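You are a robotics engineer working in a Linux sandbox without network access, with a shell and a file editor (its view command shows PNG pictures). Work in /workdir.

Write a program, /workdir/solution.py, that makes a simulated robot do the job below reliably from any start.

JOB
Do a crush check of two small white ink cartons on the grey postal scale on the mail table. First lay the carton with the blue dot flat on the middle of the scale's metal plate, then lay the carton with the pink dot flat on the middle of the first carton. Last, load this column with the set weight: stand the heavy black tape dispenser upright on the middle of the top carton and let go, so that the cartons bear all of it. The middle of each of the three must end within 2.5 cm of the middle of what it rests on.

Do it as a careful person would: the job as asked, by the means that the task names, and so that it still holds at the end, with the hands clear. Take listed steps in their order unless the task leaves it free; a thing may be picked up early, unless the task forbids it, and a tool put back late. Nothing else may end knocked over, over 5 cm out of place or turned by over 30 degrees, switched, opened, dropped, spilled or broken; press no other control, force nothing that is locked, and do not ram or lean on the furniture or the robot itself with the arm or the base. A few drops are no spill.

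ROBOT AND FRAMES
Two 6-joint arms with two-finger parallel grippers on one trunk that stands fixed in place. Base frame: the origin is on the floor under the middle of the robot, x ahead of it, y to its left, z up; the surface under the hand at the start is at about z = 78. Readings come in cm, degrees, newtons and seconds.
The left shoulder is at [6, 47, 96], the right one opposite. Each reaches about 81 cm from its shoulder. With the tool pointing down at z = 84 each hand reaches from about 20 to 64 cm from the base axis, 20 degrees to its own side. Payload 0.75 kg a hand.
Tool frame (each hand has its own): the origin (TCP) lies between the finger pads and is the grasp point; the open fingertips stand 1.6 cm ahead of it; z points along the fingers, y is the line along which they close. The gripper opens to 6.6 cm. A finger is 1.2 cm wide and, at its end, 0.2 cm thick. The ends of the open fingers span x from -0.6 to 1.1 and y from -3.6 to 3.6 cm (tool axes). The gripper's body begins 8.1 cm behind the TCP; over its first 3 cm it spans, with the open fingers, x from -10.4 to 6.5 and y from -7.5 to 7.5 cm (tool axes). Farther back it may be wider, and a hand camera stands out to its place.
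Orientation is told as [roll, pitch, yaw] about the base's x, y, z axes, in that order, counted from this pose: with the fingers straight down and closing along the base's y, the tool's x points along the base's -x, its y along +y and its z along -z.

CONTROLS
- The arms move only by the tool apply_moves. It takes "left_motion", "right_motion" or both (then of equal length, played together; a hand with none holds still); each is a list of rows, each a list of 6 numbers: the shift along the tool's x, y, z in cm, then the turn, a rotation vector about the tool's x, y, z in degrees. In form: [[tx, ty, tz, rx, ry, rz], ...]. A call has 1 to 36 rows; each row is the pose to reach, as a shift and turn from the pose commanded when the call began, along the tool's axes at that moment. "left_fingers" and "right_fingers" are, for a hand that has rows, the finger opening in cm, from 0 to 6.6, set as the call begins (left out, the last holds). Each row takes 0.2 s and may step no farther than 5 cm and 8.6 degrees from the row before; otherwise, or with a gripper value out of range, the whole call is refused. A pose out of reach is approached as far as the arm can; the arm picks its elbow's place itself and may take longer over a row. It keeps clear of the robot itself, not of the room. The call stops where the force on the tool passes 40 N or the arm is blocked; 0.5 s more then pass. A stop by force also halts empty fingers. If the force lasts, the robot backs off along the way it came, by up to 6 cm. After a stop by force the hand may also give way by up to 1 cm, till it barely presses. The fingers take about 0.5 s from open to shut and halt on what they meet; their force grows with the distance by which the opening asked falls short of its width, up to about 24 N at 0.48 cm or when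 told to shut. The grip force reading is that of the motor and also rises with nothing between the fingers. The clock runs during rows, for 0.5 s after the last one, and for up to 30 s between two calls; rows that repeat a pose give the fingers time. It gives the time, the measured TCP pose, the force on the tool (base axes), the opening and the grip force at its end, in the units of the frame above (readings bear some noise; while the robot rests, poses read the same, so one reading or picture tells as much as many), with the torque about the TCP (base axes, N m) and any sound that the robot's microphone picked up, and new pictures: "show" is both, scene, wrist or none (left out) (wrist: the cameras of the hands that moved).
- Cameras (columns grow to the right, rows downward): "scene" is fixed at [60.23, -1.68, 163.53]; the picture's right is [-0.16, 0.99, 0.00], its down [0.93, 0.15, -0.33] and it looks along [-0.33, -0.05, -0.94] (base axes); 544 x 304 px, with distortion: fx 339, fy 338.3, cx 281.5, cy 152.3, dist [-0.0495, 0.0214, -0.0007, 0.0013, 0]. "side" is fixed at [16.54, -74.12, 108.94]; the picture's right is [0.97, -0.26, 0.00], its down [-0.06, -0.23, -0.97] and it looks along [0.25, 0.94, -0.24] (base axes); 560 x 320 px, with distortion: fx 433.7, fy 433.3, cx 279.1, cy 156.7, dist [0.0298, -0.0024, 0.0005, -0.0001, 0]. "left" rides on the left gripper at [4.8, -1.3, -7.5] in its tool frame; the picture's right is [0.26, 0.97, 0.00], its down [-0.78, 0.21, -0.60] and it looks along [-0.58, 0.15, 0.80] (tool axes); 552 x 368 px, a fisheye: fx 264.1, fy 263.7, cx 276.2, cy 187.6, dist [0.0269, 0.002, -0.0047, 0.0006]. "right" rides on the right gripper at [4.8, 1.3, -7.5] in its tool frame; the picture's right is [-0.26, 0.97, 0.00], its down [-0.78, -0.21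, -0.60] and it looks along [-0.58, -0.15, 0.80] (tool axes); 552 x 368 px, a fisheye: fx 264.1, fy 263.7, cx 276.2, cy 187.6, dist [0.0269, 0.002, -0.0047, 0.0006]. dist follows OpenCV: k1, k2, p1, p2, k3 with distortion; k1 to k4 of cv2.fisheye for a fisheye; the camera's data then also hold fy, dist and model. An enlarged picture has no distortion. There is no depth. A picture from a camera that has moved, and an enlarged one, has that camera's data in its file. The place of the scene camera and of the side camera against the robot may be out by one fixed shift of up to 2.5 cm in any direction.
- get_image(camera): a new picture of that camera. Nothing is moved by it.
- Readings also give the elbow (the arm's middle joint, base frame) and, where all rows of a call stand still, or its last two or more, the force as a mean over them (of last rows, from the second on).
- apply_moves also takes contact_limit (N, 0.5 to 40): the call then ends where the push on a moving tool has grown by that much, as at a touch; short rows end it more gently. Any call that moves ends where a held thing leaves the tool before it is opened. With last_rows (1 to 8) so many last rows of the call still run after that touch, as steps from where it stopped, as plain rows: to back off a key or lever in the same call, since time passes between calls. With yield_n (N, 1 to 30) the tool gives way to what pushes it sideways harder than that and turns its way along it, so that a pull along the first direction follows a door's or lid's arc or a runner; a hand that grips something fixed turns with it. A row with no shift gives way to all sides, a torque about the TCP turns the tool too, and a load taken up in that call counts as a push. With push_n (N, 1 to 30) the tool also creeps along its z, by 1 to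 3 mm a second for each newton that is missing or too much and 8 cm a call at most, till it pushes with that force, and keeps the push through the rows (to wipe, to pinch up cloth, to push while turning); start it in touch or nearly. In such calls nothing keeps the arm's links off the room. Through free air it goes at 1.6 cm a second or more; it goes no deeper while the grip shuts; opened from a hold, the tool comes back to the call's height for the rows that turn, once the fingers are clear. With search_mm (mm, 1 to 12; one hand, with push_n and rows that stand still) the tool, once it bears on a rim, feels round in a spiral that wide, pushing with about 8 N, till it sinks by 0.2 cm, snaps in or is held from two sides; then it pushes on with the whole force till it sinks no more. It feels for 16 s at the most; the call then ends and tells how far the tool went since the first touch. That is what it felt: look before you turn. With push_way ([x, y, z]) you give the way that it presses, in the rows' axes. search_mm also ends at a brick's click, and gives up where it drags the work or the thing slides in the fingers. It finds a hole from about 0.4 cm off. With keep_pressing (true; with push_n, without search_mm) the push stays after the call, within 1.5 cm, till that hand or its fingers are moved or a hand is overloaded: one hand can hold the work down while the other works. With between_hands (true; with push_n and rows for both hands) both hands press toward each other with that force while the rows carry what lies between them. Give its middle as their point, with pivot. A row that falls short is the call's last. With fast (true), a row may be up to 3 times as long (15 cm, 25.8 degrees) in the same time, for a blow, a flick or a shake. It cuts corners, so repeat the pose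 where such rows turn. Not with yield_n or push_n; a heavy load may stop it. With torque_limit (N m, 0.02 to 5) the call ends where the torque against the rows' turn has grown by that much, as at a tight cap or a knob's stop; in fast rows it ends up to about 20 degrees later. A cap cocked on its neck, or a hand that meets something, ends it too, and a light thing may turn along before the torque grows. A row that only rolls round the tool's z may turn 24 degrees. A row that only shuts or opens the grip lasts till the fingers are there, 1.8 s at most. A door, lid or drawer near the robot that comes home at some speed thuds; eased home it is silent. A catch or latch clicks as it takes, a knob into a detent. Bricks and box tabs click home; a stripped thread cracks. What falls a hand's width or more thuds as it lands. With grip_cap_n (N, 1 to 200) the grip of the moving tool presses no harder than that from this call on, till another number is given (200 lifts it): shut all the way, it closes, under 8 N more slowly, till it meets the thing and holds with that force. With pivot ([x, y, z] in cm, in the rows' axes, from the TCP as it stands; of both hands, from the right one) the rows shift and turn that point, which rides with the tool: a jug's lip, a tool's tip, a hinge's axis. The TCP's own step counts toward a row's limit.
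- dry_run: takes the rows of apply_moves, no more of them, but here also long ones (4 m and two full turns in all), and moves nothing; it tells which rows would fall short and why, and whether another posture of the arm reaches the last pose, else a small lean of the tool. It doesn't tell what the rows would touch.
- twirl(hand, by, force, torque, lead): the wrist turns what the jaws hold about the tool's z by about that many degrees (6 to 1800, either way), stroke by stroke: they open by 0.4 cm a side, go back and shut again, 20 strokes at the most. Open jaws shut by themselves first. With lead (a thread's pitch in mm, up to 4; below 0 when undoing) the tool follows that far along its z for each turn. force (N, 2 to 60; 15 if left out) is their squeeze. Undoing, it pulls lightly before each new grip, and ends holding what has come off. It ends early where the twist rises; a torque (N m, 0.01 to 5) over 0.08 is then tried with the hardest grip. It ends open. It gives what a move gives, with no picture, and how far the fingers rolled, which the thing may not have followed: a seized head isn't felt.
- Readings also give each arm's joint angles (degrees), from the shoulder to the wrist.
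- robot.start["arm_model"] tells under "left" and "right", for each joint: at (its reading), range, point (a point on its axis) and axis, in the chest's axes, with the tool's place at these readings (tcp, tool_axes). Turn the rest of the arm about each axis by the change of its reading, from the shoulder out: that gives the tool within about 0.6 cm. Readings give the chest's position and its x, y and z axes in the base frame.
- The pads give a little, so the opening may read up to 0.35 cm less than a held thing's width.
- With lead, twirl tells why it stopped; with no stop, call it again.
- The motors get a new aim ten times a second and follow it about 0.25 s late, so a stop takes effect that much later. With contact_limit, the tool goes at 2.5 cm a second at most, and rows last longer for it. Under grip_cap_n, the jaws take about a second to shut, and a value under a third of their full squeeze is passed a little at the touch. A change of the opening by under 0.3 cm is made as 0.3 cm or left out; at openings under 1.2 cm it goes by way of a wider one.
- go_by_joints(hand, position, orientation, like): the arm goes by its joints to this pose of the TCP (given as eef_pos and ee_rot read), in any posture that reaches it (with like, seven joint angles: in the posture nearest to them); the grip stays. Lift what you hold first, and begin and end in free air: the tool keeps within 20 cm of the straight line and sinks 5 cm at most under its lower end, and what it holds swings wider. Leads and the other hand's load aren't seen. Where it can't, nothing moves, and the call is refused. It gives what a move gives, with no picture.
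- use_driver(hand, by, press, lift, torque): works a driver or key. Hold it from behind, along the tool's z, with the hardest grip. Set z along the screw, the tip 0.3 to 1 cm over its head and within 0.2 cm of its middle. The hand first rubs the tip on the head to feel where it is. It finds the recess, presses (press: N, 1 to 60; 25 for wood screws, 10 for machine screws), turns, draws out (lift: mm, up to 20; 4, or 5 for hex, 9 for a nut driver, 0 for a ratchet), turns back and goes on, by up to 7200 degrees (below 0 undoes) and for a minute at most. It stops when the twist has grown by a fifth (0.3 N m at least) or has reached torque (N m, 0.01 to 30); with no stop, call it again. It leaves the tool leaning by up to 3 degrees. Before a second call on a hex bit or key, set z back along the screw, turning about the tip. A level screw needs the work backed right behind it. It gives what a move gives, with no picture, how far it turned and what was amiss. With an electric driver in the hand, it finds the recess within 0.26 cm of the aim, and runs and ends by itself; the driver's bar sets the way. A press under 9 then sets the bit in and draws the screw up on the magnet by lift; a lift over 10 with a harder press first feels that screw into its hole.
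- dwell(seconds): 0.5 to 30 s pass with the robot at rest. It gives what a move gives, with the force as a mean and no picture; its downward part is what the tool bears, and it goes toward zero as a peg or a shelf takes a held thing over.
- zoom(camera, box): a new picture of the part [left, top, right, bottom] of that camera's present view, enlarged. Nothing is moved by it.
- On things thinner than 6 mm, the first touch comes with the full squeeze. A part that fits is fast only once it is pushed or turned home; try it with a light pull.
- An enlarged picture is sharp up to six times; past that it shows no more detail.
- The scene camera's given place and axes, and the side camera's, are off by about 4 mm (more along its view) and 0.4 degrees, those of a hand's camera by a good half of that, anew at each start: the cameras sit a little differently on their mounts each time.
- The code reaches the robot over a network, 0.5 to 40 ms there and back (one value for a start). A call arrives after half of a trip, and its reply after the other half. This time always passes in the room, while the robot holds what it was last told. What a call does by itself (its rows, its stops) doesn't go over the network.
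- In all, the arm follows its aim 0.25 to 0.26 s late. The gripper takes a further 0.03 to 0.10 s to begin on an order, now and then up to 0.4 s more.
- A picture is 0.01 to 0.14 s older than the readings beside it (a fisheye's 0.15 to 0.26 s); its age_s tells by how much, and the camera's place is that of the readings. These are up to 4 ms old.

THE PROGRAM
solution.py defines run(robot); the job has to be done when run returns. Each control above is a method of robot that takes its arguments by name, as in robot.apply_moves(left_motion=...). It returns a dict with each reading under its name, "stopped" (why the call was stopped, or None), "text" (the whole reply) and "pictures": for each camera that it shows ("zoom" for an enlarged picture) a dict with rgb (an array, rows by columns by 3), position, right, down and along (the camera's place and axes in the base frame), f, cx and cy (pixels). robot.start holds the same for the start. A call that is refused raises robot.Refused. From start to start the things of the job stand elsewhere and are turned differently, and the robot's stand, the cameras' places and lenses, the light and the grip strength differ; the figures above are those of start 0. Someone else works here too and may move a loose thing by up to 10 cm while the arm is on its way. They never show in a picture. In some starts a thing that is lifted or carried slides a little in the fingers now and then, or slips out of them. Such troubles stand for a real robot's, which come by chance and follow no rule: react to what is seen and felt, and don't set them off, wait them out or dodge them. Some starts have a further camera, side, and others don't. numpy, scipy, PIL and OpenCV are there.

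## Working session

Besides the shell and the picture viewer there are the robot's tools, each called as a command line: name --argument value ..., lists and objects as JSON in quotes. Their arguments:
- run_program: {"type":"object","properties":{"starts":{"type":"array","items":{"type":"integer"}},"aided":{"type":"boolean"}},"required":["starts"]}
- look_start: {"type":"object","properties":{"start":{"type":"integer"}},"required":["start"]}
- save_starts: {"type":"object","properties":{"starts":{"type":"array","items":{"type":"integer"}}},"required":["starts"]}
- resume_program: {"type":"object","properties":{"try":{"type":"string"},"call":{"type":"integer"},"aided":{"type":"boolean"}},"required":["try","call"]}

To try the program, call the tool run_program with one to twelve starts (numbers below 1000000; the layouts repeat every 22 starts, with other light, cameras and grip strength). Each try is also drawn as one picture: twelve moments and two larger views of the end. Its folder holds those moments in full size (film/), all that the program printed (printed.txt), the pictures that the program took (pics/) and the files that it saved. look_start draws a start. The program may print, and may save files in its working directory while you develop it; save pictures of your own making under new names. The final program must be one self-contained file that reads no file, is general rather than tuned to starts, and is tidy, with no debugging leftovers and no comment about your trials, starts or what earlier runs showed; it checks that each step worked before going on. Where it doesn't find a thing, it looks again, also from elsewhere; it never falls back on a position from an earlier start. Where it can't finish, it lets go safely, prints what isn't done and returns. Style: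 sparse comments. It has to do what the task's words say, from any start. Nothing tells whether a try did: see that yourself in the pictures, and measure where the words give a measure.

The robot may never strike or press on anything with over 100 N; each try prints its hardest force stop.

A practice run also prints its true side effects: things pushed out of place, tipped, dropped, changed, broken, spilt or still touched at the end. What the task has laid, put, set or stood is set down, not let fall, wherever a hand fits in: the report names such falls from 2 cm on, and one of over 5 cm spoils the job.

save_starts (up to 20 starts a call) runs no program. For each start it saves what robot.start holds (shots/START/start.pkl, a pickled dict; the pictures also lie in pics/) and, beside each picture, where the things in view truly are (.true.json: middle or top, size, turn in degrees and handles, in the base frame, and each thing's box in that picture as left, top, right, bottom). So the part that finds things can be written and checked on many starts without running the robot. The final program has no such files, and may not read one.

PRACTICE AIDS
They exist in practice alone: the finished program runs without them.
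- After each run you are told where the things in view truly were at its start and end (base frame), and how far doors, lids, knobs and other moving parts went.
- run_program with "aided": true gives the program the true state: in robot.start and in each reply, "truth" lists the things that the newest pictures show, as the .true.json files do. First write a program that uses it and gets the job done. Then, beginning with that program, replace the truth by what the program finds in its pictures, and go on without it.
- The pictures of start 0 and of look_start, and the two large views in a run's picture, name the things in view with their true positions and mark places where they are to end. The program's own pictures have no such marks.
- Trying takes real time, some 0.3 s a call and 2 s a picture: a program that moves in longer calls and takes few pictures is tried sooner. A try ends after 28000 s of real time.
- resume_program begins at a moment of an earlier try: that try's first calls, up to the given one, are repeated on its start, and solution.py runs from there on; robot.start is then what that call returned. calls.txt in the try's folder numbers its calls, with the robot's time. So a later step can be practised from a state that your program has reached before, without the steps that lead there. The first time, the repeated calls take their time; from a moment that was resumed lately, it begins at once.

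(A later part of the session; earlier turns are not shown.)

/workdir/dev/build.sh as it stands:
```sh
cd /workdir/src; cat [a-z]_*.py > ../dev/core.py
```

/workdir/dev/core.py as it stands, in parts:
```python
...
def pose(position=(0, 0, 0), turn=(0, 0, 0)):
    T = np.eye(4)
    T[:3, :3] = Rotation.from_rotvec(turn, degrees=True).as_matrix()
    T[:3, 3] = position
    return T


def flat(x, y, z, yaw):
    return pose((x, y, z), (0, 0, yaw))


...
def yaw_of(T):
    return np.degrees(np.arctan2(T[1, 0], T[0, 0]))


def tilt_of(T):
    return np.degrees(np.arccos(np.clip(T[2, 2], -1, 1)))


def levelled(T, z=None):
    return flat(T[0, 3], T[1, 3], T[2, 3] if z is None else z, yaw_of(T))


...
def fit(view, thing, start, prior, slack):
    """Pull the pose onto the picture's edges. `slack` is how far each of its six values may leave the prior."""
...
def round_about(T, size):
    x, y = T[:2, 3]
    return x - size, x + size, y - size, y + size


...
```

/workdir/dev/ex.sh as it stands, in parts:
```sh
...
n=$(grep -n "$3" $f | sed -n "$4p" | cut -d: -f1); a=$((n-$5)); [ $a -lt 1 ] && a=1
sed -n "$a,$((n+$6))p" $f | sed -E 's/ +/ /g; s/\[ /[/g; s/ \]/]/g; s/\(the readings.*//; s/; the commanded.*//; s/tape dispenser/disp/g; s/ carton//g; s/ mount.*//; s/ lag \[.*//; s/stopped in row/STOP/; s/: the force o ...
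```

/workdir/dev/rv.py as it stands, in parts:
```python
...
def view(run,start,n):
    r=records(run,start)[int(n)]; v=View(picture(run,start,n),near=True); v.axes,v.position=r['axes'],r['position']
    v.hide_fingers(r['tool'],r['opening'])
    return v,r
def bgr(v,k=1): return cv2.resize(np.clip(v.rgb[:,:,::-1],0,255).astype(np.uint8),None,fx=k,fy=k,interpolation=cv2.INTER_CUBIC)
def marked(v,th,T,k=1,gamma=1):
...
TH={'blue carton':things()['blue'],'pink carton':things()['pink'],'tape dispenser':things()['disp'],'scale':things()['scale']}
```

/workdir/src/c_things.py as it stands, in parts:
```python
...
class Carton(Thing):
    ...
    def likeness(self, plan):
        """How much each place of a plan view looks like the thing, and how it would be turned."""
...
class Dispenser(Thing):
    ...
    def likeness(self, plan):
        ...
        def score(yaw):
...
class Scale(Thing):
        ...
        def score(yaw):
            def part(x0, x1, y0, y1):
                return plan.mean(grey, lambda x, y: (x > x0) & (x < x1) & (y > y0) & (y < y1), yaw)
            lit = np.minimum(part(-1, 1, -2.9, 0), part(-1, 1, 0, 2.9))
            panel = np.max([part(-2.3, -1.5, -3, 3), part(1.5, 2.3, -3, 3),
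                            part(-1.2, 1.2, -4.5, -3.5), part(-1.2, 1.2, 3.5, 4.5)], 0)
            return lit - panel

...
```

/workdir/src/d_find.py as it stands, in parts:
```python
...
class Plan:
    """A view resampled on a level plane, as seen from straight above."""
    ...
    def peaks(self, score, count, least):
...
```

```bash
cd /workdir; cat src/c_things.py src/d_find.py
```

```text
# ---------------------------------------------------------------- the things

ANY = (0.0, 0.0, 0.0)
DARKER = (-1 / 3, -1 / 3, -1 / 3)
LIGHTER = (1 / 3, 1 / 3, 1 / 3)
YELLOWER = (0.5, 0.5, -1.0)


class Edges:
    """Points on edges of a thing; `inner` is the colour that the inner side has more of."""

    def __init__(self, name, points, tangents, outward, inner, weight=1.0):
        self.name, self.points, self.tangents, self.outward = name, points, tangents, outward
        self.inner, self.weight = inner, weight

    def only(self, keep):
        return Edges(self.name, self.points[keep], self.tangents[keep], self.outward[keep], self.inner, self.weight)


def painted(name, corners, spacing, inner, weight=1.0):
    """The border of a patch on a top face, given anticlockwise."""
    points, tangents = along(corners, spacing)
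    return Edges(name, points, tangents, np.cross(tangents, UP), inner, weight)


class Thing:
    """A known shape. `pose` is where it was last seen; `lost` tells that it has to be looked for.

    A thing to be carried has `holds` (the tool's pose on it, with a cost), the height `lip`
    that the fingertips pass, and the reach that the arm should have to `spare` with it.
    """
    sure, certain = 0.55, 0.85
    reaches = (0.9, 0.7, 0.5, 0.35, 0.25, 0.15, 0.15)

    def __init__(self, name):
        self.name, self.pose, self.lost, self.fell = name, None, True, False

    def tint(self, view, T):
        """From 0 to 1: whether the picture has the thing's colours at this pose."""
        return 1.0

    def clear(self, points, eye):
        """Whether the lines of sight through the points miss the thing."""
        steps = np.sinh(np.linspace(-3, 3, 31))
        return self.distance(points[:, None] + unit(points - eye)[:, None] * steps[:, None]).min(1) > 0

    def outline(self, name, lines, radius, eye, inner, weight=1.0, knobs=()):
        """The parts of rounded edges and corners (knobs) that stand against the background."""
        points, tangents = (np.vstack(part) for part in zip(*(along(line, 0.5) for line in lines)))
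        across = np.abs((unit(points - eye) * tangents).sum(1)) < 0.85
        points, side = points[across], unit(np.cross(tangents, points - eye))[across]
        points, outward = np.vstack([points, points]), np.vstack([side, -side])
        for knob in knobs:
            a = np.arange(12)[:, None] * np.pi / 6
            u = unit(np.cross(knob - eye, (0.3, 0.9, 0.1)))
            outward = np.vstack([outward, u * np.cos(a) + np.cross(unit(knob - eye), u) * np.sin(a)])
            points = np.vstack([points, np.tile(knob, (12, 1))])
        points = points + radius * outward
        edges = Edges(name, points, np.cross(outward, unit(points - eye)), outward, inner, weight)
        return edges.only(self.clear(points + 0.08 * outward, eye))

    def hull(self, spacing=99):
        x, y, z = self.size
        return box_points((-x / 2, -y / 2, 0), (x / 2, y / 2, z), spacing)

    def top(self):
        return self.pose @ pose((0, 0, self.size[2]))

    def under(self, point):
        return (abs(apply(inv(self.pose), point)[:2]) < np.array(self.size[:2]) / 2).all()


class Dot:
    """The coloured dot of a carton by itself."""
    reaches = (1.0, 0.6, 0.3)

    def __init__(self, colour):
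        a = np.linspace(0, 2 * np.pi, 49)
        self.colour = np.float32(colour)
        inner = 0.7 * np.maximum(self.colour, 0) - (0, 1, 0)
        self.circle = painted("mark", np.c_[1.8 * np.cos(a), 1.8 * np.sin(a), np.full(49, 2.4)], 1, inner)

    def edges(self, eye):
        return [self.circle]

    def tint(self, view, T):
        inside, outside = (view.sample(apply(T, self.circle.points * (k, k, 1))) for k in (0.65, 1.35))
        return np.clip(np.log((inside + 20) / (outside + 20)) @ self.colour / 0.03, 0, 1)


class Carton(Thing):
    size = (9.0, 6.0, 2.4)
    mark_height = 2.4
    lip, look_height, spare, heavy = 2.4, 3.0, 2.5, False
    holds = [(fingers_at(x, 0, z, heading, pitch), 0.25 * abs(x) + (z - 0.6) + ((pitch - 18) / 20) ** 2)
             for x, z, heading, pitch in product((0, -1, -2, 1, 2), (0.6, 1.0), (0, 180), (10, 20, 28, 35))]

    def __init__(self, name, colour):
        super().__init__(name)
        self.dot = Dot(colour)
        self.tint = self.dot.tint

    def distance(self, points):
        return box_distance(points, (-4.5, -3, 0), (4.5, 3, 2.4))

    def edges(self, eye):
        foot = [rectangle(-4.5, 4.5, -3, 3, 0)]
        return [self.dot.circle,
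                painted("rim", rectangle(-4.5, 4.5, -3, 3, 2.4), 0.35, ANY),
                self.outline("foot", foot, 0, eye, ANY, 0.2)]

    def likeness(self, plan):
        """How much each place of a plan view looks like the thing, and how it would be turned."""
        light = np.log(plan.rgb + 20)
        disc = plan.mean(light, lambda x, y: np.hypot(x, y) < 1.45)
        ring = [plan.mean(light, lambda x, y: (abs(np.hypot(x, y) - 2.45) < 0.3) & (np.cos(np.arctan2(y, x) - a) > 0.8))
                for a in np.arange(6) * np.pi / 3]
        darker = np.sort((ring - disc)[..., 1], 0)
        tinted = np.sort((disc - ring) @ self.dot.colour, 0)
        even = darker[1] - 0.5 * (darker[-2] - darker[1])
        return np.sqrt(np.clip(even, 0, 0.5) * np.clip(tinted[1], 0, 0.5)), np.zeros_like(even)

    def guesses(self, view, mark, slack):
        """Poses to try, given the likely pose of the thing's mark."""
        dot = fit(view, self.dot, mark, mark, (3, 3, slack[2], 0.1, 0.1, 0.1))
        first = 0 if self.pose is None else yaw_of(self.pose)
        return [flat(*dot.pose[:3, 3], first + turn) for turn in range(0, 180, 20) if dot.mark > 0.4]


class Dispenser(Thing):
    size = (15.0, 5.8, 7.2)
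    sure, certain = 0.4, 0.75
    mark_height = 6.5
    lip, look_height, spare, heavy = 4.3, 7.3, 5.5, True
    # From the cutter's end, a leaning hand has the cutter right in front of its camera.
    holds = [(fingers_at(x, 0, z, heading, pitch), 1.2 * abs(x - 0.4) + 0.8 * (z - 0.7) + (0.15 if heading else 0.02) * abs(pitch - 12))
             for x, z, heading, pitch in product((0.4, -0.4, 1.2), (0.7, 1.3, 2.0), (0, 180), (4, 12, 20, 28, 35))]
    half, rounding = 2.88, 0.5
    wall = np.array([(-7.0, 0.5), (-7.0, 2.26), (-6.5, 3.07), (-5.2, 3.86), (-4.0, 4.56), (-3.2, 4.71),
                     (-2.4, 4.41), (-1.4, 3.96), (-0.3, 3.43), (1.0, 3.08), (2.3, 2.92), (3.7, 2.82),
                     (5.0, 3.3), (5.75, 4.3), (6.15, 5.25), (7.0, 5.25), (7.0, 0.5)])
    roll = (-2.75, 3.89, 3.33)
    tape_end = (6.6, 5.8)
    tape_half = 0.99

    def distance(self, points):
        x, y, z = np.moveaxis(points, -1, 0)
        top = self.wall[1:-1]
        slope = np.interp(x, (top[1:, 0] + top[:-1, 0]) / 2, np.diff(top[:, 1]) / np.diff(top[:, 0]))
        above = (z - np.interp(x, *top.T)) / np.hypot(1, slope)
        r = self.rounding
        d = np.stack([abs(x) - self.wall[-1, 0], abs(y) - self.half + r, np.maximum(above, self.wall[0, 1] - z)], -1)
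        body = np.linalg.norm(np.maximum(d, 0), axis=-1) + np.minimum(d.max(-1), 0) - r
        from_hub = np.hypot(x - self.roll[0], z - self.roll[1])
        roll = np.maximum(from_hub - self.roll[2], abs(y) - self.tape_half)
        hub = np.maximum(from_hub - 1.5, abs(y) - 2.3)
        return np.minimum(body, np.minimum(roll, hub))

    def tape(self, y, eye):
        """Those points along the tape, from the cutter back over the roll, that face the eye; and their tangents."""
        (cx, cz, r), (ex, ez) = self.roll, self.tape_end
        a = np.linspace(np.arctan2(ez - cz, ex - cx) + np.arccos(r / np.hypot(ex - cx, ez - cz)), 3.0, 14)
        path = np.vstack([[ex, ez], np.c_[cx + r * np.cos(a), cz + r * np.sin(a)]])
        spacing = np.clip(0.03 * (np.hypot(eye[0] - cx, eye[2] - cz) - r), 0.08, 0.35)
        points, tangents = along(np.insert(path, 1, y, axis=1), spacing)
        facing = (np.cross(tangents, (0, 1, 0)) * unit(points - eye)).sum(1) > 0.2
        return points[facing], tangents[facing]

    def edges(self, eye):
        side = self.half - self.rounding
        loop = np.vstack([self.wall, self.wall[:1]])
        lines = [np.insert(loop, 1, y, axis=1) for y in (-side, side)]
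        lines += [[(x, -side, z), (x, side, z)] for x, z in self.wall[[0, -1]]]
        knobs = [np.array([x, y, z]) for x, z in self.wall[[0, 1, 2, -3, -2, -1]] for y in (-side, side)]
        edges = [self.outline("rim", lines, self.rounding, eye, DARKER, 0.7, knobs)]
        (cx, cz, r), (ex, ez), h = self.roll, self.tape_end, self.tape_half
        for s in (-1, 1):
            points, tangents = self.tape(s * h, eye)
            sight = unit(points - eye)
            beside = points[:, [0, 2]] + sight[:, [0, 2]] * (0.3 / np.maximum(abs(sight[:, 1:2]), 0.1))
            on_roll = (s * sight[:, 1] < 0.02) & (np.hypot(*(beside - (cx, cz)).T) < r + 0.7)
            edges.append(Edges("mark", points, tangents, np.tile((0.0, s, 0.0), (len(points), 1)), YELLOWER).only(~on_roll))
        across = np.linspace(-0.8 * h, 0.8 * h, 6)[:, None] * (0, 1, 0)
        toward, spread = np.arctan2(eye[2] - cz, eye[0] - cx), np.arccos(min(1.0, r / np.hypot(eye[0] - cx, eye[2] - cz)))
        back, front = (np.array([np.cos(a), 0.0, np.sin(a)]) for a in (toward + spread, toward - spread))
        ends = [((cx, 0, cz) + r * back, back)] if back[0] < -0.3 else []
        ends += [((cx, 0, cz) + r * front, front)] if front[0] < 0.15 else [((ex, 0, ez), (1.0, 0.0, 0.0))]
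        return edges + [Edges("end", point + across, np.tile((0.0, 1.0, 0.0), (6, 1)), np.tile(outward, (6, 1)), YELLOWER)
                        for point, outward in ends]

    def tint(self, view, T):
        eye = apply(inv(T), view.position)
        if self.distance(eye) < 4:
            return 1.0
        tape = view.sample(apply(T, self.tape(0, eye)[0]))
        wall = view.sample(apply(T, np.vstack([np.insert(self.wall[1:-3], 1, y, axis=1) for y in (-2.4, 2.4)])))
        return np.clip((tape - wall) @ YELLOWER / (tape.mean() + 60) / 0.1, 0, 1) * (wall.mean() < tape.mean())

    def likeness(self, plan):
        yellow = plan.rgb @ np.float32(YELLOWER)
        grey = plan.rgb.mean(-1)

        def score(yaw):
            def part(image, x0, x1, y0, y1):
                return plan.mean(image, lambda x, y: (x > x0) & (x < x1) & (y > y0) & (y < y1), yaw)
            strip = np.minimum(part(yellow, -5, 0, -0.7, 0.7), part(yellow, 0, 5, -0.7, 0.7))
            light = part(grey, -5, 5, -0.7, 0.7)
            flanks = [(-5, 5, -2.3, -1.3), (-5, 5, 1.3, 2.3)]
            beside = np.maximum(*(part(yellow, *f) for f in flanks))
            dark = np.minimum(*(part(grey, *f) for f in flanks))
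            return (strip - beside) / (light + 60) * np.clip(3 * (1 - dark / (light + 1)), 0, 1)

        return plan.best_turn(score, np.arange(0, 180, 9))

    def guesses(self, view, mark, slack):
        return [mark @ flat(0, 0, 0, half) @ pose((s, 0, 0)) for s in (0.5, -0.9, 1.9, -2.3) for half in (0, 180)]


class Scale(Thing):
    """Its origin lies under the middle of the plate, with the panel toward -x."""
    size = (18.0, 20.0, 4.4)
    sure, certain = 0.65, 0.75
    reaches = (2.2, 1.8, 1.5, 1.2) + Thing.reaches
    mark_height = 3.1
    display = (-13.45, -10.95, -3.2, 3.2)

    def distance(self, points):
        body = box_distance(points, (-14.3, -9.3, 0.7), (8.3, 9.3, 2.3)) - 0.7
        buttons = box_distance(points, (-13.7, -9, 2), (-10.7, 9, 4))
        return np.min([body, buttons, box_distance(points, (-9, -10, 3.9), (9, 10, 4.4))], 0)

    def edges(self, eye):
        lines = [rectangle(-14.3, 8.3, -9.3, 9.3, z) for z in (0.7, 2.3)]
        return [painted("mark", rectangle(*self.display, self.mark_height), 0.4, LIGHTER),
                painted("rim", rectangle(-9, 9, -10, 10, 4.4), 0.8, ANY),
                self.outline("foot", lines, 0.7, eye, DARKER, 0.3)]

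    def likeness(self, plan):
        grey = np.log(plan.rgb.mean(-1) + 15)

        def score(yaw):
            def part(x0, x1, y0, y1):
                return plan.mean(grey, lambda x, y: (x > x0) & (x < x1) & (y > y0) & (y < y1), yaw)
            lit = np.minimum(part(-1, 1, -2.9, 0), part(-1, 1, 0, 2.9))
            panel = np.max([part(-2.3, -1.5, -3, 3), part(1.5, 2.3, -3, 3),
                            part(-1.2, 1.2, -4.5, -3.5), part(-1.2, 1.2, 3.5, 4.5)], 0)
            return lit - panel

        return plan.best_turn(score, np.arange(0, 180, 9))

    def guesses(self, view, mark, slack):
        return [mark @ flat(0, 0, 0, half + turn) @ pose((12.2, 0, 0)) for turn in (0, -6, 6, -12, 12) for half in (0, 180)]


# ---------------------------------------------------------------- finding things

class Plan:
    """A view resampled on a level plane, as seen from straight above."""
    cell = 0.25

    def __init__(self, view, z, area):
        self.xs, self.ys = np.arange(area[0], area[1], self.cell), np.arange(area[2], area[3], self.cell)
        x, y = np.meshgrid(self.xs, self.ys, indexing="ij")
        pixels = view.project(np.stack([x, y, np.full_like(x, z)], -1))
        self.rgb, self.seen = view.colours(pixels), view.shows(pixels)

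    def mean(self, image, inside, yaw=0.0):
        x, y = np.mgrid[-24:25, -24:25] * self.cell
        c, s = np.cos(np.radians(yaw)), np.sin(np.radians(yaw))
        kernel = inside(c * x + s * y, c * y - s * x).astype(np.float32)
        return cv2.filter2D(image, -1, kernel / kernel.sum())

    @staticmethod
    def best_turn(score, yaws):
        scores = np.array([score(yaw) for yaw in yaws])
        return scores.max(0), yaws[scores.argmax(0)]

    def peaks(self, score, count, least):
        score = np.where(self.seen, score, -1).astype(np.float32)
        for _ in range(count):
            i, j = np.unravel_index(score.argmax(), score.shape)
            if score[i, j] < least:
                return
            yield i, j
            cv2.circle(score, (int(j), int(i)), int(4 / self.cell), -1, -1)


class Trace:
    """The edges of a thing at a pose, with the picture's contrast across them."""

    def __init__(self, view, thing, T, reach):
        groups = thing.edges(apply(inv(T), view.position))

        def joined(value):
            return np.concatenate([value(g) for g in groups])

        points = joined(lambda g: g.points)
        pixels = view.project(apply(T, points))
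        ahead = view.project(apply(T, points + 0.05 * joined(lambda g: g.tangents))) - pixels
        out = view.project(apply(T, points + 0.05 * joined(lambda g: g.outward))) - pixels
        ahead = unit(ahead)
        normals = ahead[:, ::-1] * (1, -1)
        normals *= np.sign((normals * out).sum(1))[:, None]
        # Edges that are nearer than the thing's origin are searched in wider steps.
        nearness = np.linalg.norm(T[:3, 3] - view.position) / np.linalg.norm(apply(T, points) - view.position, axis=1)
        normals *= np.maximum(1, nearness / 1.2)[:, None] ** 1.5
        keep = view.shows(pixels, apply(T, points))
        self.all_names = joined(lambda g: np.full(len(g.points), g.name))
        self.names, self.points, self.pixels, self.normals = (a[keep] for a in (self.all_names, points, pixels, normals))
        self.weights = joined(lambda g: np.full(len(g.points), g.weight))[keep]
        if not keep.any():
            return
        inner = joined(lambda g: np.tile(g.inner, (len(g.points), 1)))[keep]
        self.offsets = np.arange(-np.ceil(reach) - 1, np.ceil(reach) + 1.1, 0.5)
        across = self.pixels[:, None] + self.normals[:, None] * self.offsets[:, None]
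        colours = np.mean([view.colours(across + k * ahead[keep][:, None]) for k in (-2, -1, 0, 1, 2)], 0)
        step = colours[:, :-4] - colours[:, 4:]
        self.offsets = self.offsets[2:-2]
        signed = (step * inner[:, None]).sum(-1)
        contrast = np.where(inner.any(1)[:, None], signed, np.linalg.norm(step, axis=-1) / 1.7)
        self.contrast = contrast / (colours.mean((1, 2))[:, None] + 60) * view.shows(across[:, 2:-2], apply(T, self.points)[:, None])

    def nearest(self, reach):
        """Offset and contrast of the most likely edge across each point."""
        c = self.contrast
        peak = (c[:, 1:-1] >= c[:, :-2]) & (c[:, 1:-1] >= c[:, 2:])
        merit = np.sqrt(np.maximum(c[:, 1:-1], 0)) * peak * np.exp(-0.7 * (self.offsets[1:-1] / reach) ** 2)
        rows, k = np.arange(len(c)), merit.argmax(1) + 1
        a, b, d = c[rows, k - 1], c[rows, k], c[rows, k + 1]
        fine = np.clip(0.25 * (d - a) / (2 * b - a - d + 1e-9), -0.5, 0.5)
        return self.offsets[k] + fine, b * (merit.max(1) > 0)


class Sighting:
    """A fitted pose, with the share of the thing's edges that the picture bears out."""

    def __init__(self, view, thing, T):
        self.pose = T
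        close = max(1.0, 0.07 * view.pixels_per_cm(T[:3, 3]))
        trace = Trace(view, thing, T, 3 * close)
        self.quality = self.mark = self.rim = self.tint = self.shown = 0.0
        if len(trace.points) < 20:
            return
        offsets, contrast = trace.nearest(3 * close)
        good = (abs(offsets) < close) * np.clip(contrast / 0.02, 0, 1)
        self.mark, self.rim = (good[trace.names == n].sum() / max(12, (trace.names == n).sum()) for n in ("mark", "rim"))
        self.shown = len(trace.points) / len(trace.all_names)
        self.tint = thing.tint(view, T)
        self.quality = self.mark * self.rim * self.tint


def fit(view, thing, start, prior, slack):
    """Pull the pose onto the picture's edges. `slack` is how far each of its six values may leave the prior."""
    T = start
    for reach in thing.reaches:
        reach = max(2.0, reach * view.pixels_per_cm(T[:3, 3]))
        trace = Trace(view, thing, T, reach)
        if len(trace.points) < 20:
            break
        offsets, contrast = trace.nearest(reach)
        trust = trace.weights * np.clip(contrast / 0.05, 0, 1)
        moved = [view.project(apply(nudged(T, 0.01 * e), trace.points)) - trace.pixels for e in np.eye(6)]
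        J = np.stack([(m * trace.normals).sum(1) / 0.01 for m in moved], 1) / np.square(trace.normals).sum(1)[:, None]
        hold = 1 / np.square(slack)
        step = np.zeros(6)
        for width in (0.6, 0.4, 0.3, 0.25):
            w = trust / (1 + ((offsets - J @ step) / (width * reach)) ** 2) ** 2 / max(1.0, reach / 3) ** 2
            step = np.linalg.solve((J.T * w) @ J + np.diag(hold), (J.T * w) @ offsets + hold * difference(prior, T))
        T = nudged(T, step)
    return Sighting(view, thing, T)


def best_fit(view, thing, guesses, slack, least_shown=0.0, z=None):
    """The best of the fits from several guesses, or None. With z, the thing is expected level at that height."""
    best = None
    for guess in guesses:
        seen = fit(view, thing, guess, guess if z is None else levelled(guess, z), slack)
        if seen.shown > least_shown and (best is None or seen.quality > best.quality + 0.03):
            best = seen
            if best.quality > thing.certain:
                break
    return best


def near(T):
    return [pose(shift) @ T for shift in np.vstack([np.zeros(3), 0.5 * np.eye(3), -0.5 * np.eye(3)])]


def search(view, thing, area, z, slack):
    """The best sighting of a thing that stands at height z within area (x0, x1, y0, y1), or None."""
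    plan = Plan(view, z + thing.mark_height, area)
    score, yaws = thing.likeness(plan)
    guesses = (guess for i, j in plan.peaks(score, 3, max(0.012, 0.3 * (score * plan.seen).max()))
               for guess in thing.guesses(view, flat(plan.xs[i], plan.ys[j], z, yaws[i, j]), slack))
    seen = best_fit(view, thing, guesses, slack, 0.45, z)
    if seen and 0.3 < seen.quality < thing.certain:
        return best_fit(view, thing, near(seen.pose), slack, 0.45, z)
    return seen
```

```bash
cd /workdir; ls runs | tail -12; ls runs/024_start5; grep -n "PRINT\|^plan" runs/024_start5/log.txt | cut -c1-170 | head -70
```

```text
020_start2
021_start2
022_start2
023_start0
023_start2
023_start4
024_start0
024_start3
024_start5
024_start6
024_start7
024_start8
calls.txt
film
film.png
log.txt
pics
printed.txt
solution.py
views.pkl
27:plan stack blue carton left x-1.0 z0.6 p20 h0 c0.3 from (36.8,-3.2,78.0 y-0 t0.0) to (51.3,12.2,81.9 y-38 t0.0)
35:plan stack blue carton left x0.0 z0.6 p20 h0 c0.2 from (37.3,-2.8,77.8 y-0 t0.0) to (51.9,12.6,82.0 y-37 t0.0)
36:PRINT stack: blue carton, left hand
43:PRINT the blue carton has shifted
47:plan stack blue carton left x-1.0 z0.6 p20 h0 c0.3 from (37.3,-2.8,77.8 y-0 t0.0) to (51.9,12.6,82.0 y-37 t0.0)
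55:plan stack blue carton left x0.0 z0.6 p35 h0 c1.3 from (35.3,-9.3,77.9 y-7 t0.0) to (51.5,12.4,81.7 y-37 t0.0)
63:plan stack blue carton left x-1.0 z0.6 p28 h0 c1.1 from (35.5,-9.1,78.0 y-7 t0.0) to (51.5,12.4,81.7 y-37 t0.0)
64:PRINT stack: blue carton, left hand
99:PRINT the left arm fell short
130:PRINT the left arm fell short
135:plan relay pink carton right x-1.0 z0.6 p28 h0 c3.9 from (56.1,-4.4,77.9 y-0 t0.0) to (35.8,-5.8,78.0 y-30 t0.0)
143:plan relay pink carton right x0.0 z0.6 p28 h0 c2.8 from (55.4,-4.9,77.8 y-0 t0.0) to (35.8,-5.8,78.0 y-30 t0.0)
144:PRINT relay: pink carton, right hand
180:plan stack pink carton left x0.0 z0.6 p20 h0 c0.0 from (35.8,-5.8,78.0 y-30 t0.0) to (51.5,12.0,84.3 y-37 t0.0)
188:plan stack pink carton left x0.0 z0.6 p20 h0 c0.0 from (36.1,-5.6,77.8 y-30 t0.0) to (52.0,12.1,84.7 y-37 t0.0)
189:PRINT stack: pink carton, left hand
240:plan relay tape dispenser right x0.4 z0.7 p12 h180 c4.2 from (45.8,-19.1,78.0 y-175 t0.0) to (33.8,-4.3,78.0 y-45 t0.0)
247:plan relay tape dispenser right x0.4 z0.7 p12 h0 c4.0 from (43.3,-19.0,77.8 y-1 t0.0) to (33.8,-4.3,78.0 y-30 t0.0)
248:PRINT relay: tape dispenser, right hand
283:plan stack tape dispenser left x0.4 z0.7 p35 h0 c1.7 from (33.9,-4.1,78.0 y-29 t0.0) to (51.1,13.1,86.8 y-37 t0.0)
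293:plan stack tape dispenser left x0.4 z0.7 p28 h180 c5.0 from (37.5,-5.4,78.1 y148 t0.0) to (51.1,13.1,86.8 y143 t0.0)
294:PRINT stack: tape dispenser, left hand
317:PRINT the left arm was stopped
323:PRINT the left arm was stopped
330:PRINT the left arm was stopped
333:PRINT the left arm was stopped
336:PRINT the left arm was stopped
339:PRINT the left arm was stopped
342:PRINT the left arm was stopped
345:PRINT the left arm was stopped
348:PRINT the left arm was stopped
351:PRINT the left arm was stopped
354:PRINT the left arm was stopped
357:PRINT the left arm was stopped
361:PRINT the left arm was stopped
365:PRINT the left arm was stopped
379:PRINT the left arm was stopped
380:PRINT not done: the tape dispenser is not in place
```

```bash
cd /workdir; sed -n 280,382p runs/024_start5/log.txt | sed -E 's/ +/ /g; s/\[ /[/g; s/ \]/]/g; s/\(the readings.*//; s/; the commanded.*//; s/tape dispenser/disp/g; s/ carton//g; s/ mount.*//; s/stopped in row/STOP/; s/\{.camera.: //; s/, .box.*//' | cut -c1-190
```

```text
 #124 217.1s r 5r [34.03 -4.38 80.43] F[2.2 4. 1.2] o6.59 d51 
 #125 220.7s r 15r [33.84 -4.76 86.45] F[-1.1 -1.5 -8.8] o6.59 d52 
APPROACH
plan stack disp left x0.4 z0.7 p35 h0 c1.7 from (33.9,-4.1,78.0 y-29 t0.0) to (51.1,13.1,86.8 y-37 t0.0)
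 #126 225.6s r 21r [25.18 -45.03 105.01] F[9.3 3.1 4.7] o6.59 d35 
 #127 230.9s l 24r [24.88 0.97 92.64] F[1.2 -2.4 6.8] o6.59 d45 
 #128 get_image 'left'}
 search disp z78.0: (36.8,-5.6,77.6 y148 t2.8) m0.70 r0.66 s1.00 TRUE(33.8,-4.5,78.0 y-28 t0)@128
 search disp z81.9: (44.7,2.3,81.8 y-22 t0.7) m0.00 r0.46 s0.68 TRUE(33.8,-4.5,78.0 y-28 t0)@128
 search disp z84.3: None TRUE(33.8,-4.5,78.0 y-28 t0)@128
 search disp z86.8: None TRUE(33.8,-4.5,78.0 y-28 t0)@128
 error left [-1.71 -3.51 0.05] -> (37.5,-5.4,78.1 y148 t0.0)
 fit scale: (52.0,12.1,77.8 y-1 t0.4) m0.69 r0.42 s0.76 TRUE(51.0,12.0,78.0 y0 t0)@128
plan stack disp left x0.4 z0.7 p28 h180 c5.0 from (37.5,-5.4,78.1 y148 t0.0) to (51.1,13.1,86.8 y143 t0.0)
PRINT stack: disp, left hand
TAKE
LINE_UP
 #129 246.2s l 20r [36.96 -4.89 87.43] F[1.3 -5.2 6.1] o6.59 d55 
 #130 zoom 'left'
 best disp: (37.6,-5.7,77.8 y150 t3.1) m0.57 r0.66 t1.0 s0.85 TRUE(33.8,-4.5,78.0 y-28 t0)@130
 error left [-4.79 -4.31 -1.5] -> (37.7,-6.2,77.9 y148 t0.0)
 #131 249.1s l 9r [37.06 -5.54 84.24] F[-9.9 23.8 1.1] o6.59 d58 
 #132 250.2s l 3r [37.01 -5.88 84.48] F[-11. 23.9 -1.] o6.59 d58 
 #133 251.7s l 5r [37.05 -5.85 82.71] F[2.6 -5.8 4.7] o6.59 d58 
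 #134 253.3s l 5r [36.98 -5.76 81.38] F[1.6 -4.3 6.] o6.59 d58 
 #135 254.8s l 5r [36.91 -5.89 80.1] F[1.7 -5.6 5.5] o6.59 d57 
 fingers 0
 #136 256.5s l 5r [36.96 -5.87 80.06] F[-2.3 6.2 6.8] o5.77 d57 
LIFT
 #137 258.2s l 5r [36.91 -6.15 81.04] F[-3.3 5.4 -13.2] o5.77 d58 
 #138 259.5s l 4r [36.98 -5.92 80.96] F[9.4 -20.5 -14.2] o5.77 d58 
 #139 get_image 'left'}
 best disp: (37.4,-6.5,77.2 y147 t1.2) m0.47 r0.66 t1.0 s0.70 TRUE(33.8,-4.6,79.0 y-29 t1)@139
 best disp: (37.2,-6.0,76.6 y148 t10.6) m0.59 r0.72 t1.0 s0.70 TRUE(33.8,-4.6,79.0 y-29 t1)@139
 load False moved [0. 0. 0.] [0. 0. 0.]
SET_DOWN
 #140 263.3s l 11r [36.76 -5.39 82.12] F[2.4 -3.4 0.1] o5.77 d58 STOP 7 (left hand): the force on the tool passed its limit at 40 N 
PRINT the left arm was stopped
RECOVER
 #141 264.8s l 5r [36.54 -5.07 82.29] F[5.2 -10.2 -20.7] o5.77 d59 
 #142 265.6s l 0r [36.4 -4.68 81.93] F[-5.1 9.8 -2.7] o5.77 d59 
SET_DOWN
 #143 268.0s l 10r [35.93 -3.89 84.99] F[3.3 -3.5 0.4] o5.77 d60 STOP 10 (left hand): the force on the tool passed its limit at 40 N 
PRINT the left arm was stopped
RECOVER
 #144 269.6s l 5r [35.86 -3.73 85.78] F[13. -25. -12.9] o5.77 d60 
 #145 270.4s l 0r [35.71 -3.55 85.56] F[-2.2 5.5 -2.2] o5.77 d60 
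SET_DOWN
 #146 272.5s l 8r [35.32 -2.71 87.37] F[9.7 -20.1 -19.6] o5.77 d61 
 #147 273.6s l 5r [35.29 -2.73 87.41] F[-0.3 2.6 -3.8] o5.77 d61 STOP 3 (left hand): the force on the tool passed its limit at 40 N 
PRINT the left arm was stopped
RECOVER
 #148 274.9s l 5r [34.98 -2.22 87.38] F[-0.2 1.3 -2.7] o5.77 d61 STOP 4 (left hand): the force on the tool passed its limit at 40 N 
PRINT the left arm was stopped
RECOVER
 #149 276.7s l 6r [34.81 -1.94 87.9] F[-2.3 6.5 -2.1] o5.77 d61 STOP 6 (left hand): the force on the tool passed its limit at 40 N 
PRINT the left arm was stopped
RECOVER
 #150 277.7s l 5r [34.63 -1.79 87.49] F[5. -10.9 -1.4] o5.77 d61 STOP 3 (left hand): the force on the tool passed its limit at 40 N 
PRINT the left arm was stopped
RECOVER
 #151 279.3s l 5r [34.27 -0.97 87.63] F[1.2 -3.3 -0.6] o5.77 d61 STOP 5 (left hand): the force on the tool passed its limit at 40 N 
PRINT the left arm was stopped
RECOVER
 #152 280.4s l 5r [34.18 -0.84 87.62] F[0.8 -1.9 -1.] o5.77 d61 STOP 3 (left hand): the force on the tool passed its limit at 40 N 
PRINT the left arm was stopped
RECOVER
 #153 281.4s l 5r [34.08 -0.67 87.4] F[0.8 -1.6 -0.7] o5.77 d61 STOP 3 (left hand): the force on the tool passed its limit at 40 N 
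PRINT the left arm was stopped
RECOVER
 #154 283.2s l 6r [33.89 -0.36 87.98] F[-2.4 4.1 -3.2] o5.77 d61 STOP 6 (left hand): the force on the tool passed its limit at 40 N 
PRINT the left arm was stopped
RECOVER
 #155 284.2s l 5r [33.77 -0.14 87.77] F[0.1 0.4 0.1] o5.77 d61 STOP 3 (left hand): the force on the tool passed its limit at 40 N 
PRINT the left arm was stopped
RECOVER
 #156 285.6s l 5r [33.51 0.28 87.86] F[-1.4 2.4 -2.8] o5.77 d61 STOP 5 (left hand): the force on the tool passed its limit at 40 N 
PRINT the left arm was stopped
FINISH
RECOVER
 #157 286.6s l 5r [33.4 0.41 87.86] F[-1.3 2.3 -2.5] o5.77 d61 STOP 3 (left hand): the force on the tool passed its limit at 40 N 
PRINT the left arm was stopped
PUT_ASIDE
SET_DOWN
 #158 289.0s l 12r [33.31 0.41 87.24] F[-2.5 3.6 -4.3] o5.77 d60 STOP 3 (left hand): the force on the tool passed its limit at 40 N 
PRINT the left arm was stopped
LOWER_AND_LET_GO
 #159 290.1s l 3r [33.05 0.96 85.33] F[-1.6 2.4 -7.3] o5.77 d60 
 #160 291.3s l 3r [33.26 0.45 86.59] F[-10.8 21.2 -10.] o5.77 d60 
 #161 292.4s l 3r [33.12 0.79 85.26] F[-0.1 -0.4 -2.3] o5.77 d60 
 #162 293.6s l 3r [33.24 0.56 85.51] F[-14.7 30. -6.8] o5.77 d60 
 #163 294.7s l 3r [33.6 0.05 85.14] F[-14. 27.8 -5.1] o5.77 d60 
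 #164 295.8s l 3r [33.01 1.18 83.72] F[0.5 0.5 -1.4] o5.77 d60 
 #165 297.0s l 3r [33.09 0.78 84.02] F[-14.3 29.2 -5.9] o5.77 d60 
 #166 298.1s l 3r [33.56 -0.17 83.88] F[-12.5 23.4 -4.3] o5.77 d60 
 #167 299.2s l 3r [33.04 0.95 82.91] F[0.9 -1.6 1.1] o5.77 d60 
 #168 300.4s l 3r [33.2 0.56 82.74] F[-10.3 17.4 2.2] o5.77 d60 
 #169 301.5s l 3r [33.36 0.32 82.41] F[-8.8 16.1 -3.4] o5.77 d60 
 #170 302.5s l 3r [32.76 0.68 81.97] F[-3.4 6.2 -4.2] o5.77 d60 STOP 3 (left hand): the force on the tool passed its limit at 40 N 
PRINT the left arm was stopped
PRINT not done: the disp is not in place
real 1080s
```

View /workdir/runs/024_start5/film.png

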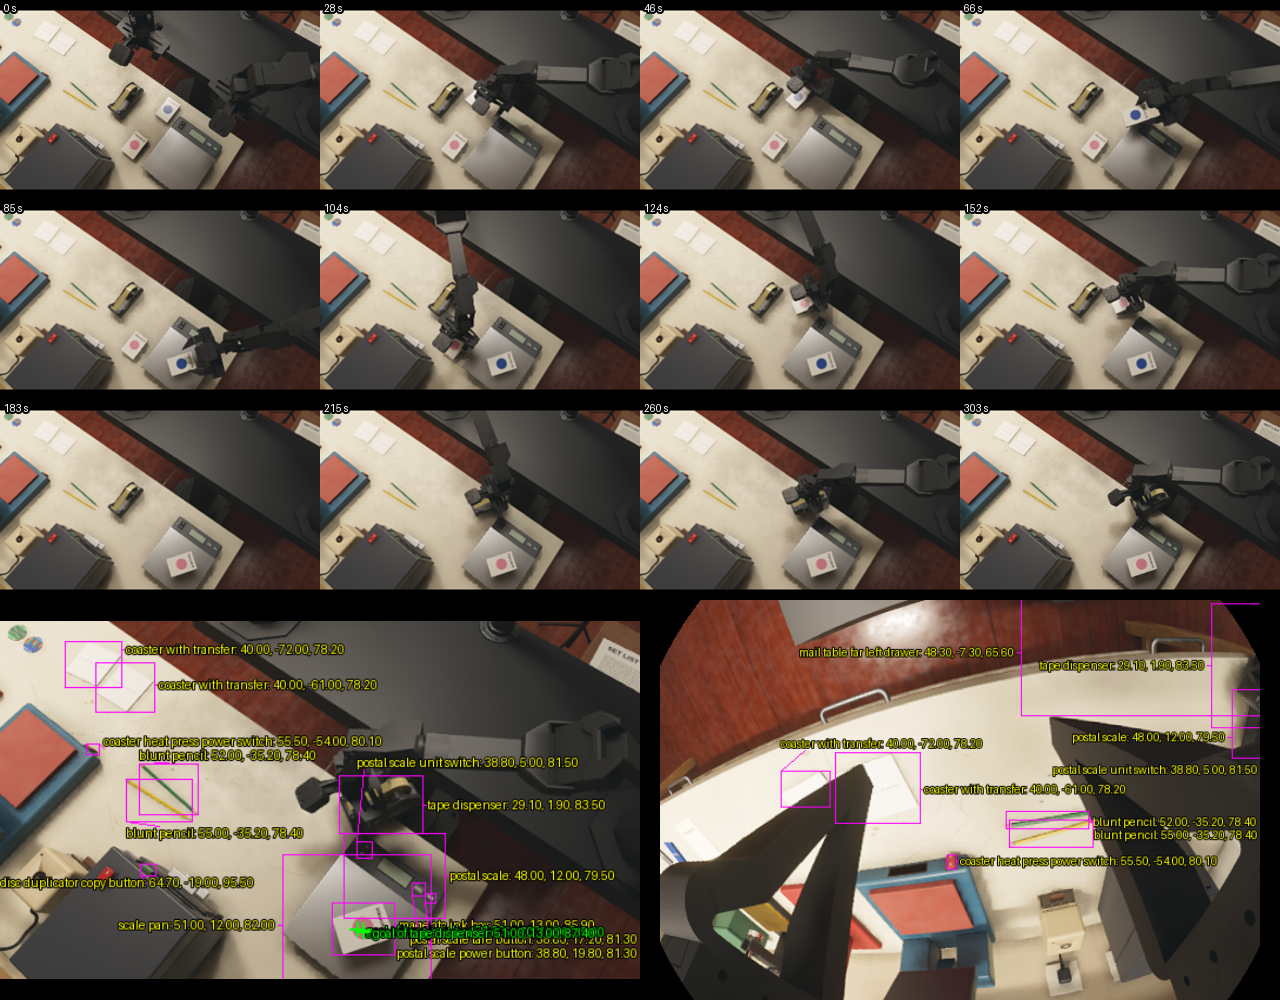

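```bash
cd /workdir; cat dev/rv.py; cat dev/ed.py; ls runs/024_start5/pics | tail -8
```

```text
"""rebuild the views of a run: rv.view(run,start,call) -> View, record"""
from util import *
import re,os
def folder(run,start): return f'/workdir/runs/{int(run):03d}_start{start}'
def picture(run,start,n):
    F=folder(run,start); calls=[int(l.split()[0]) for l in open(F+'/calls.txt') if re.search('zoom|get_image',l)]
    files=sorted((f for f in glob.glob(F+'/pics/*.png') if not f.split('/')[-1].startswith('000')),key=lambda f:int(f.split('/')[-1].split('_')[0]))
    f=dict(zip(calls,files))[int(n)]
    d=json.load(open(f[:-4]+'.json')); d['rgb']=cv2.imread(f)[:,:,::-1]
    return d
def records(run,start): return {r['n']:r for r in pickle.load(open(folder(run,start)+'/views.pkl','rb'))}
def view(run,start,n):
    r=records(run,start)[int(n)]; v=View(picture(run,start,n),near=True); v.axes,v.position=r['axes'],r['position']
    v.hide_fingers(r['tool'],r['opening'])
    return v,r
def bgr(v,k=1): return cv2.resize(np.clip(v.rgb[:,:,::-1],0,255).astype(np.uint8),None,fx=k,fy=k,interpolation=cv2.INTER_CUBIC)
def marked(v,th,T,k=1,gamma=1):
    im=bgr(v,k)
    if gamma!=1: im=(255*(im/255.)**gamma).astype(np.uint8)
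    close=max(1.0,.07*v.pixels_per_cm(T[:3,3])); tr=Trace(v,th,T,3*close)
    if len(tr.points)<1: return im
    o,c=tr.nearest(3*close); good=(abs(o)<close)&(c>.01)
    for p,n,g in zip(tr.pixels,tr.names,good):
        cv2.circle(im,(int(((p[0]+.5)*k-.5)*16),int(((p[1]+.5)*k-.5)*16)),30 if g else 24,(0,255,0) if g else (0,0,255),-1,cv2.LINE_AA,4)
    return im
TH={'blue carton':things()['blue'],'pink carton':things()['pink'],'tape dispenser':things()['disp'],'scale':things()['scale']}
C,B,D,A,P,J=('/workdir/src/'+n for n in('c_things.py','b_view.py','d_find.py','e_arm.py','f_plan.py','g_job.py'))
def sub(f,a,b,n=1):
    s=open(f).read(); assert s.count(a)>=1,(f,a); open(f,'w').write(s.replace(a,b) if n==0 else s.replace(a,b,n))
def between(f,a,b,new):
    s=open(f).read(); i=s.index(a); j=s.index(b,i) if b else len(s); open(f,'w').write(s[:i]+new+s[j:])
143_right.json
143_right.png
156_left.json
156_left.png
159_zoom.json
159_zoom.png
169_left.json
169_left.png
```

```bash
cd /workdir/dev; sh build.sh; cat util.py; cat > t1.py <<'E'
from rv import *
v,r=view(24,5,128)
th=TH['tape dispenser']
P=r['poses']['tape dispenser']; print(P[:3,3],yaw_of(P))
ims=[]
for T in (P,flat(36.8,-5.6,77.6,148)):
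    for slack in ((5,5,1.5,3,3,20),):
        s=fit(v,th,T,levelled(T,78),slack); print(s.pose[:3,3],yaw_of(s.pose),tilt_of(s.pose),s.mark,s.rim,s.tint,s.shown)
        ims.append(marked(v,th,s.pose,2)[100:600,250:900])
cv2.imwrite('/tmp/a.png',np.hstack(ims))
E
python3 t1.py
```

```text
import json,glob,pickle,numpy as np,cv2,sys
from core import *
from cam import tile
np.set_printoptions(precision=2,suppress=True,linewidth=200)
NAMES={'blue':'cyan ink box','pink':'magenta ink box','disp':'tape dispenser','scale':'postal scale pan'}
def things(): return {'blue':Carton('blue',(-1.,0,1.)),'pink':Carton('pink',(1.,-1.,0.)),'disp':Dispenser('disp'),'scale':Scale('scale')}
def tpose(t):
    n=t['name']
    if 'ink' in n: return flat(*t['centre'][:2],t['centre'][2]-1.2,t['yaw']-90)
    if 'disp' in n: return flat(*t['centre'][:2],t['centre'][2]-3.6,t['yaw']+180)
    return flat(*t['top'][:2],78,t['yaw']+90)
def truth(s):
    T={}
    for f in glob.glob(f'/workdir/shots/{s%22}/pics/*.true.json')+glob.glob(f'/workdir/shots/{s%22+22}/pics/*.true.json'):
        for t in json.load(open(f))['things']: T[t['name']]=t
    return {k:tpose(T[n]) for k,n in NAMES.items()}
def draw(im,view,thing,T,k=1):
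    tr=Trace(view,thing,T,3)
    for p,n in zip(tr.pixels,tr.names):
        cv2.circle(im,(int(((p[0]+.5)*k-.5)*16),int(((p[1]+.5)*k-.5)*16)),14,{'mark':(0,0,255),'rim':(0,200,0)}.get(n,(255,0,255)),-1,cv2.LINE_AA,4)
    return im
def img(pic,k=1): return cv2.resize(np.ascontiguousarray(pic['rgb'][:,:,::-1]),None,fx=k,fy=k,interpolation=cv2.INTER_CUBIC)
def err(T,G,sym=False):
    d=difference(T,G)
    if sym and abs(d[5])+abs(d[4])+abs(d[3])>90: d=difference(T@flat(0,0,0,180),G)
    return d
class Group(Thing):
    def __init__(s,parts,O): s.parts=[(t,inv(O)@T) for t,T in parts]
    def edges(s,eye):
        out=[]
        for t,T in s.parts:
            for g in t.edges(apply(inv(T),eye)):
                out.append(Edges(g.name,apply(T,g.points),g.tangents@T[:3,:3].T,g.outward@T[:3,:3].T,g.inner,g.weight))
        return out
def fingers(view,tool,opening=6.6):
    for s in(-1,1):
        o=opening/2
        pts=[(x,s*(o+y),z) for x0,x1,y0,y1,z in [(-0.6,0.9,0,0.3,1.6),(-2.9,3.0,0.4,2.7,-4.0),(-2.5,2.5,0.5,2.7,-7)] for x in(x0,x1) for y in (y0,y1)]
        view.hide(apply(tool,pts))
def toolpose(st,h): return pose(st[h+'_eef_pos'],Rotation.from_euler('xyz',st[h+'_ee_rot'],degrees=True).as_rotvec(degrees=True))@TOOL_DOWN
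[33.89 -4.08 78.  ] -29.434796201442705
[34.11 -3.93 77.97] -28.915256447422873 2.72035205697983 0.5873015873015873 0.5119047619047619 1.0 0.9352941176470588
[36.83 -5.58 77.6 ] 148.03444737139532 2.8350182947825773 0.699413434210297 0.6575342127626553 1.0 1.0
```

View /tmp/a.png

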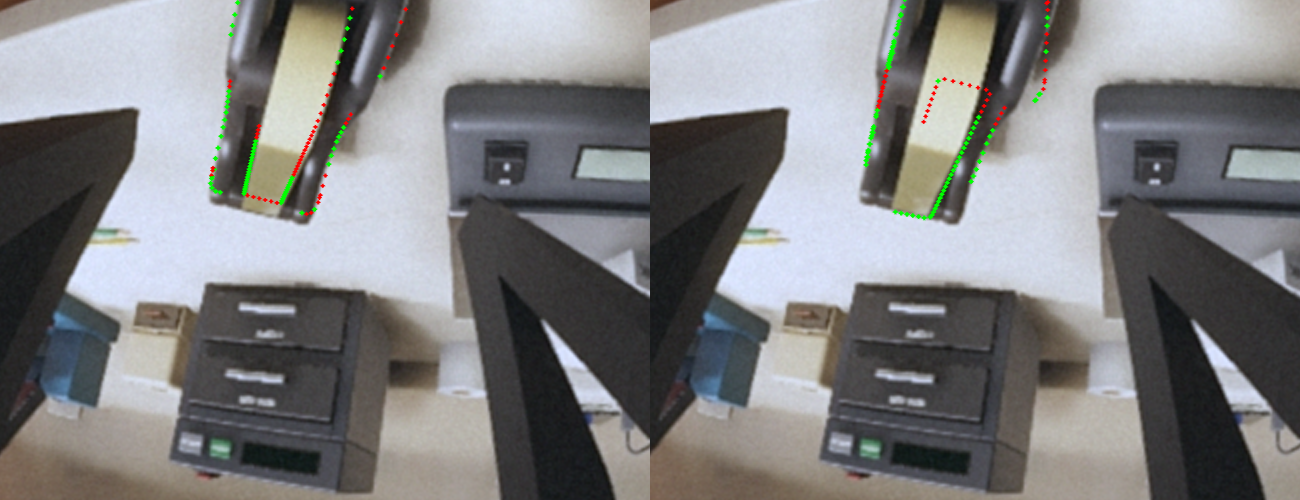

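```bash
cd /workdir/dev; cat > t1.py <<'E'
from rv import *
v,r=view(24,5,128)
th=TH['tape dispenser']
P=r['poses']['tape dispenser']
for dx in (-1,0,1,2):
  for dy in (-.7,0,.7):
    T=P@pose((dx,dy,0))
    s=fit(v,th,T,levelled(T,78),(5,5,1.5,3,3,20)); print(dx,dy,s.pose[:3,3],f'{yaw_of(s.pose):.0f} {tilt_of(s.pose):.1f} m{s.mark:.2f} r{s.rim:.2f} {s.tint:.1f} {s.shown:.2f}')
plan=Plan(v,78+6.5,round_about(P,14)); score,yaws=th.likeness(plan)
for i,j in plan.peaks(score,3,0.012): print(plan.xs[i],plan.ys[j],yaws[i,j],score[i,j])
cv2.imwrite('/tmp/a.png',bgr(v,2))
E
python3 t1.py; ls ../runs/*/views.pkl | wc -l; nproc
```

```text
-1 -0.7 [33.78 -4.5  77.8 ] -27 3.3 m0.54 r0.41 1.0 0.91
-1 0 [34.12 -3.93 77.96] -29 2.7 m0.57 r0.51 1.0 0.94
-1 0.7 [32.59 -2.83 79.51] -29 4.4 m0.91 r0.26 1.0 0.90
0 -0.7 [34.79 -4.85 76.98] -25 5.1 m0.33 r0.59 1.0 0.93
0 0 [34.11 -3.93 77.97] -29 2.7 m0.59 r0.51 1.0 0.94
0 0.7 [34.3  -3.81 77.85] -32 1.6 m0.62 r0.56 1.0 0.95
1 -0.7 [33.79 -5.09 79.01] -28 3.0 m0.37 r0.59 0.0 1.00
1 0 [34.86 -4.61 78.45] -29 2.1 m0.73 r0.74 1.0 1.00
1 0.7 [34.41 -3.39 79.22] -29 7.4 m0.78 r0.37 1.0 1.00
2 -0.7 [34.89 -5.59 78.41] -29 1.8 m0.21 r0.43 0.0 1.00
2 0 [35.03 -4.56 78.7 ] -29 2.8 m0.75 r0.62 1.0 1.00
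2 0.7 [36.75 -5.49 77.36] -32 3.6 m0.59 r0.58 1.0 1.00
36.63802655440313 -5.584060738650894 144 0.10626078
25.888026554403133 -1.3340607386508943 0 0.103167646
32.13802655440313 -3.0840607386508943 153 0.09655536
16
2
```

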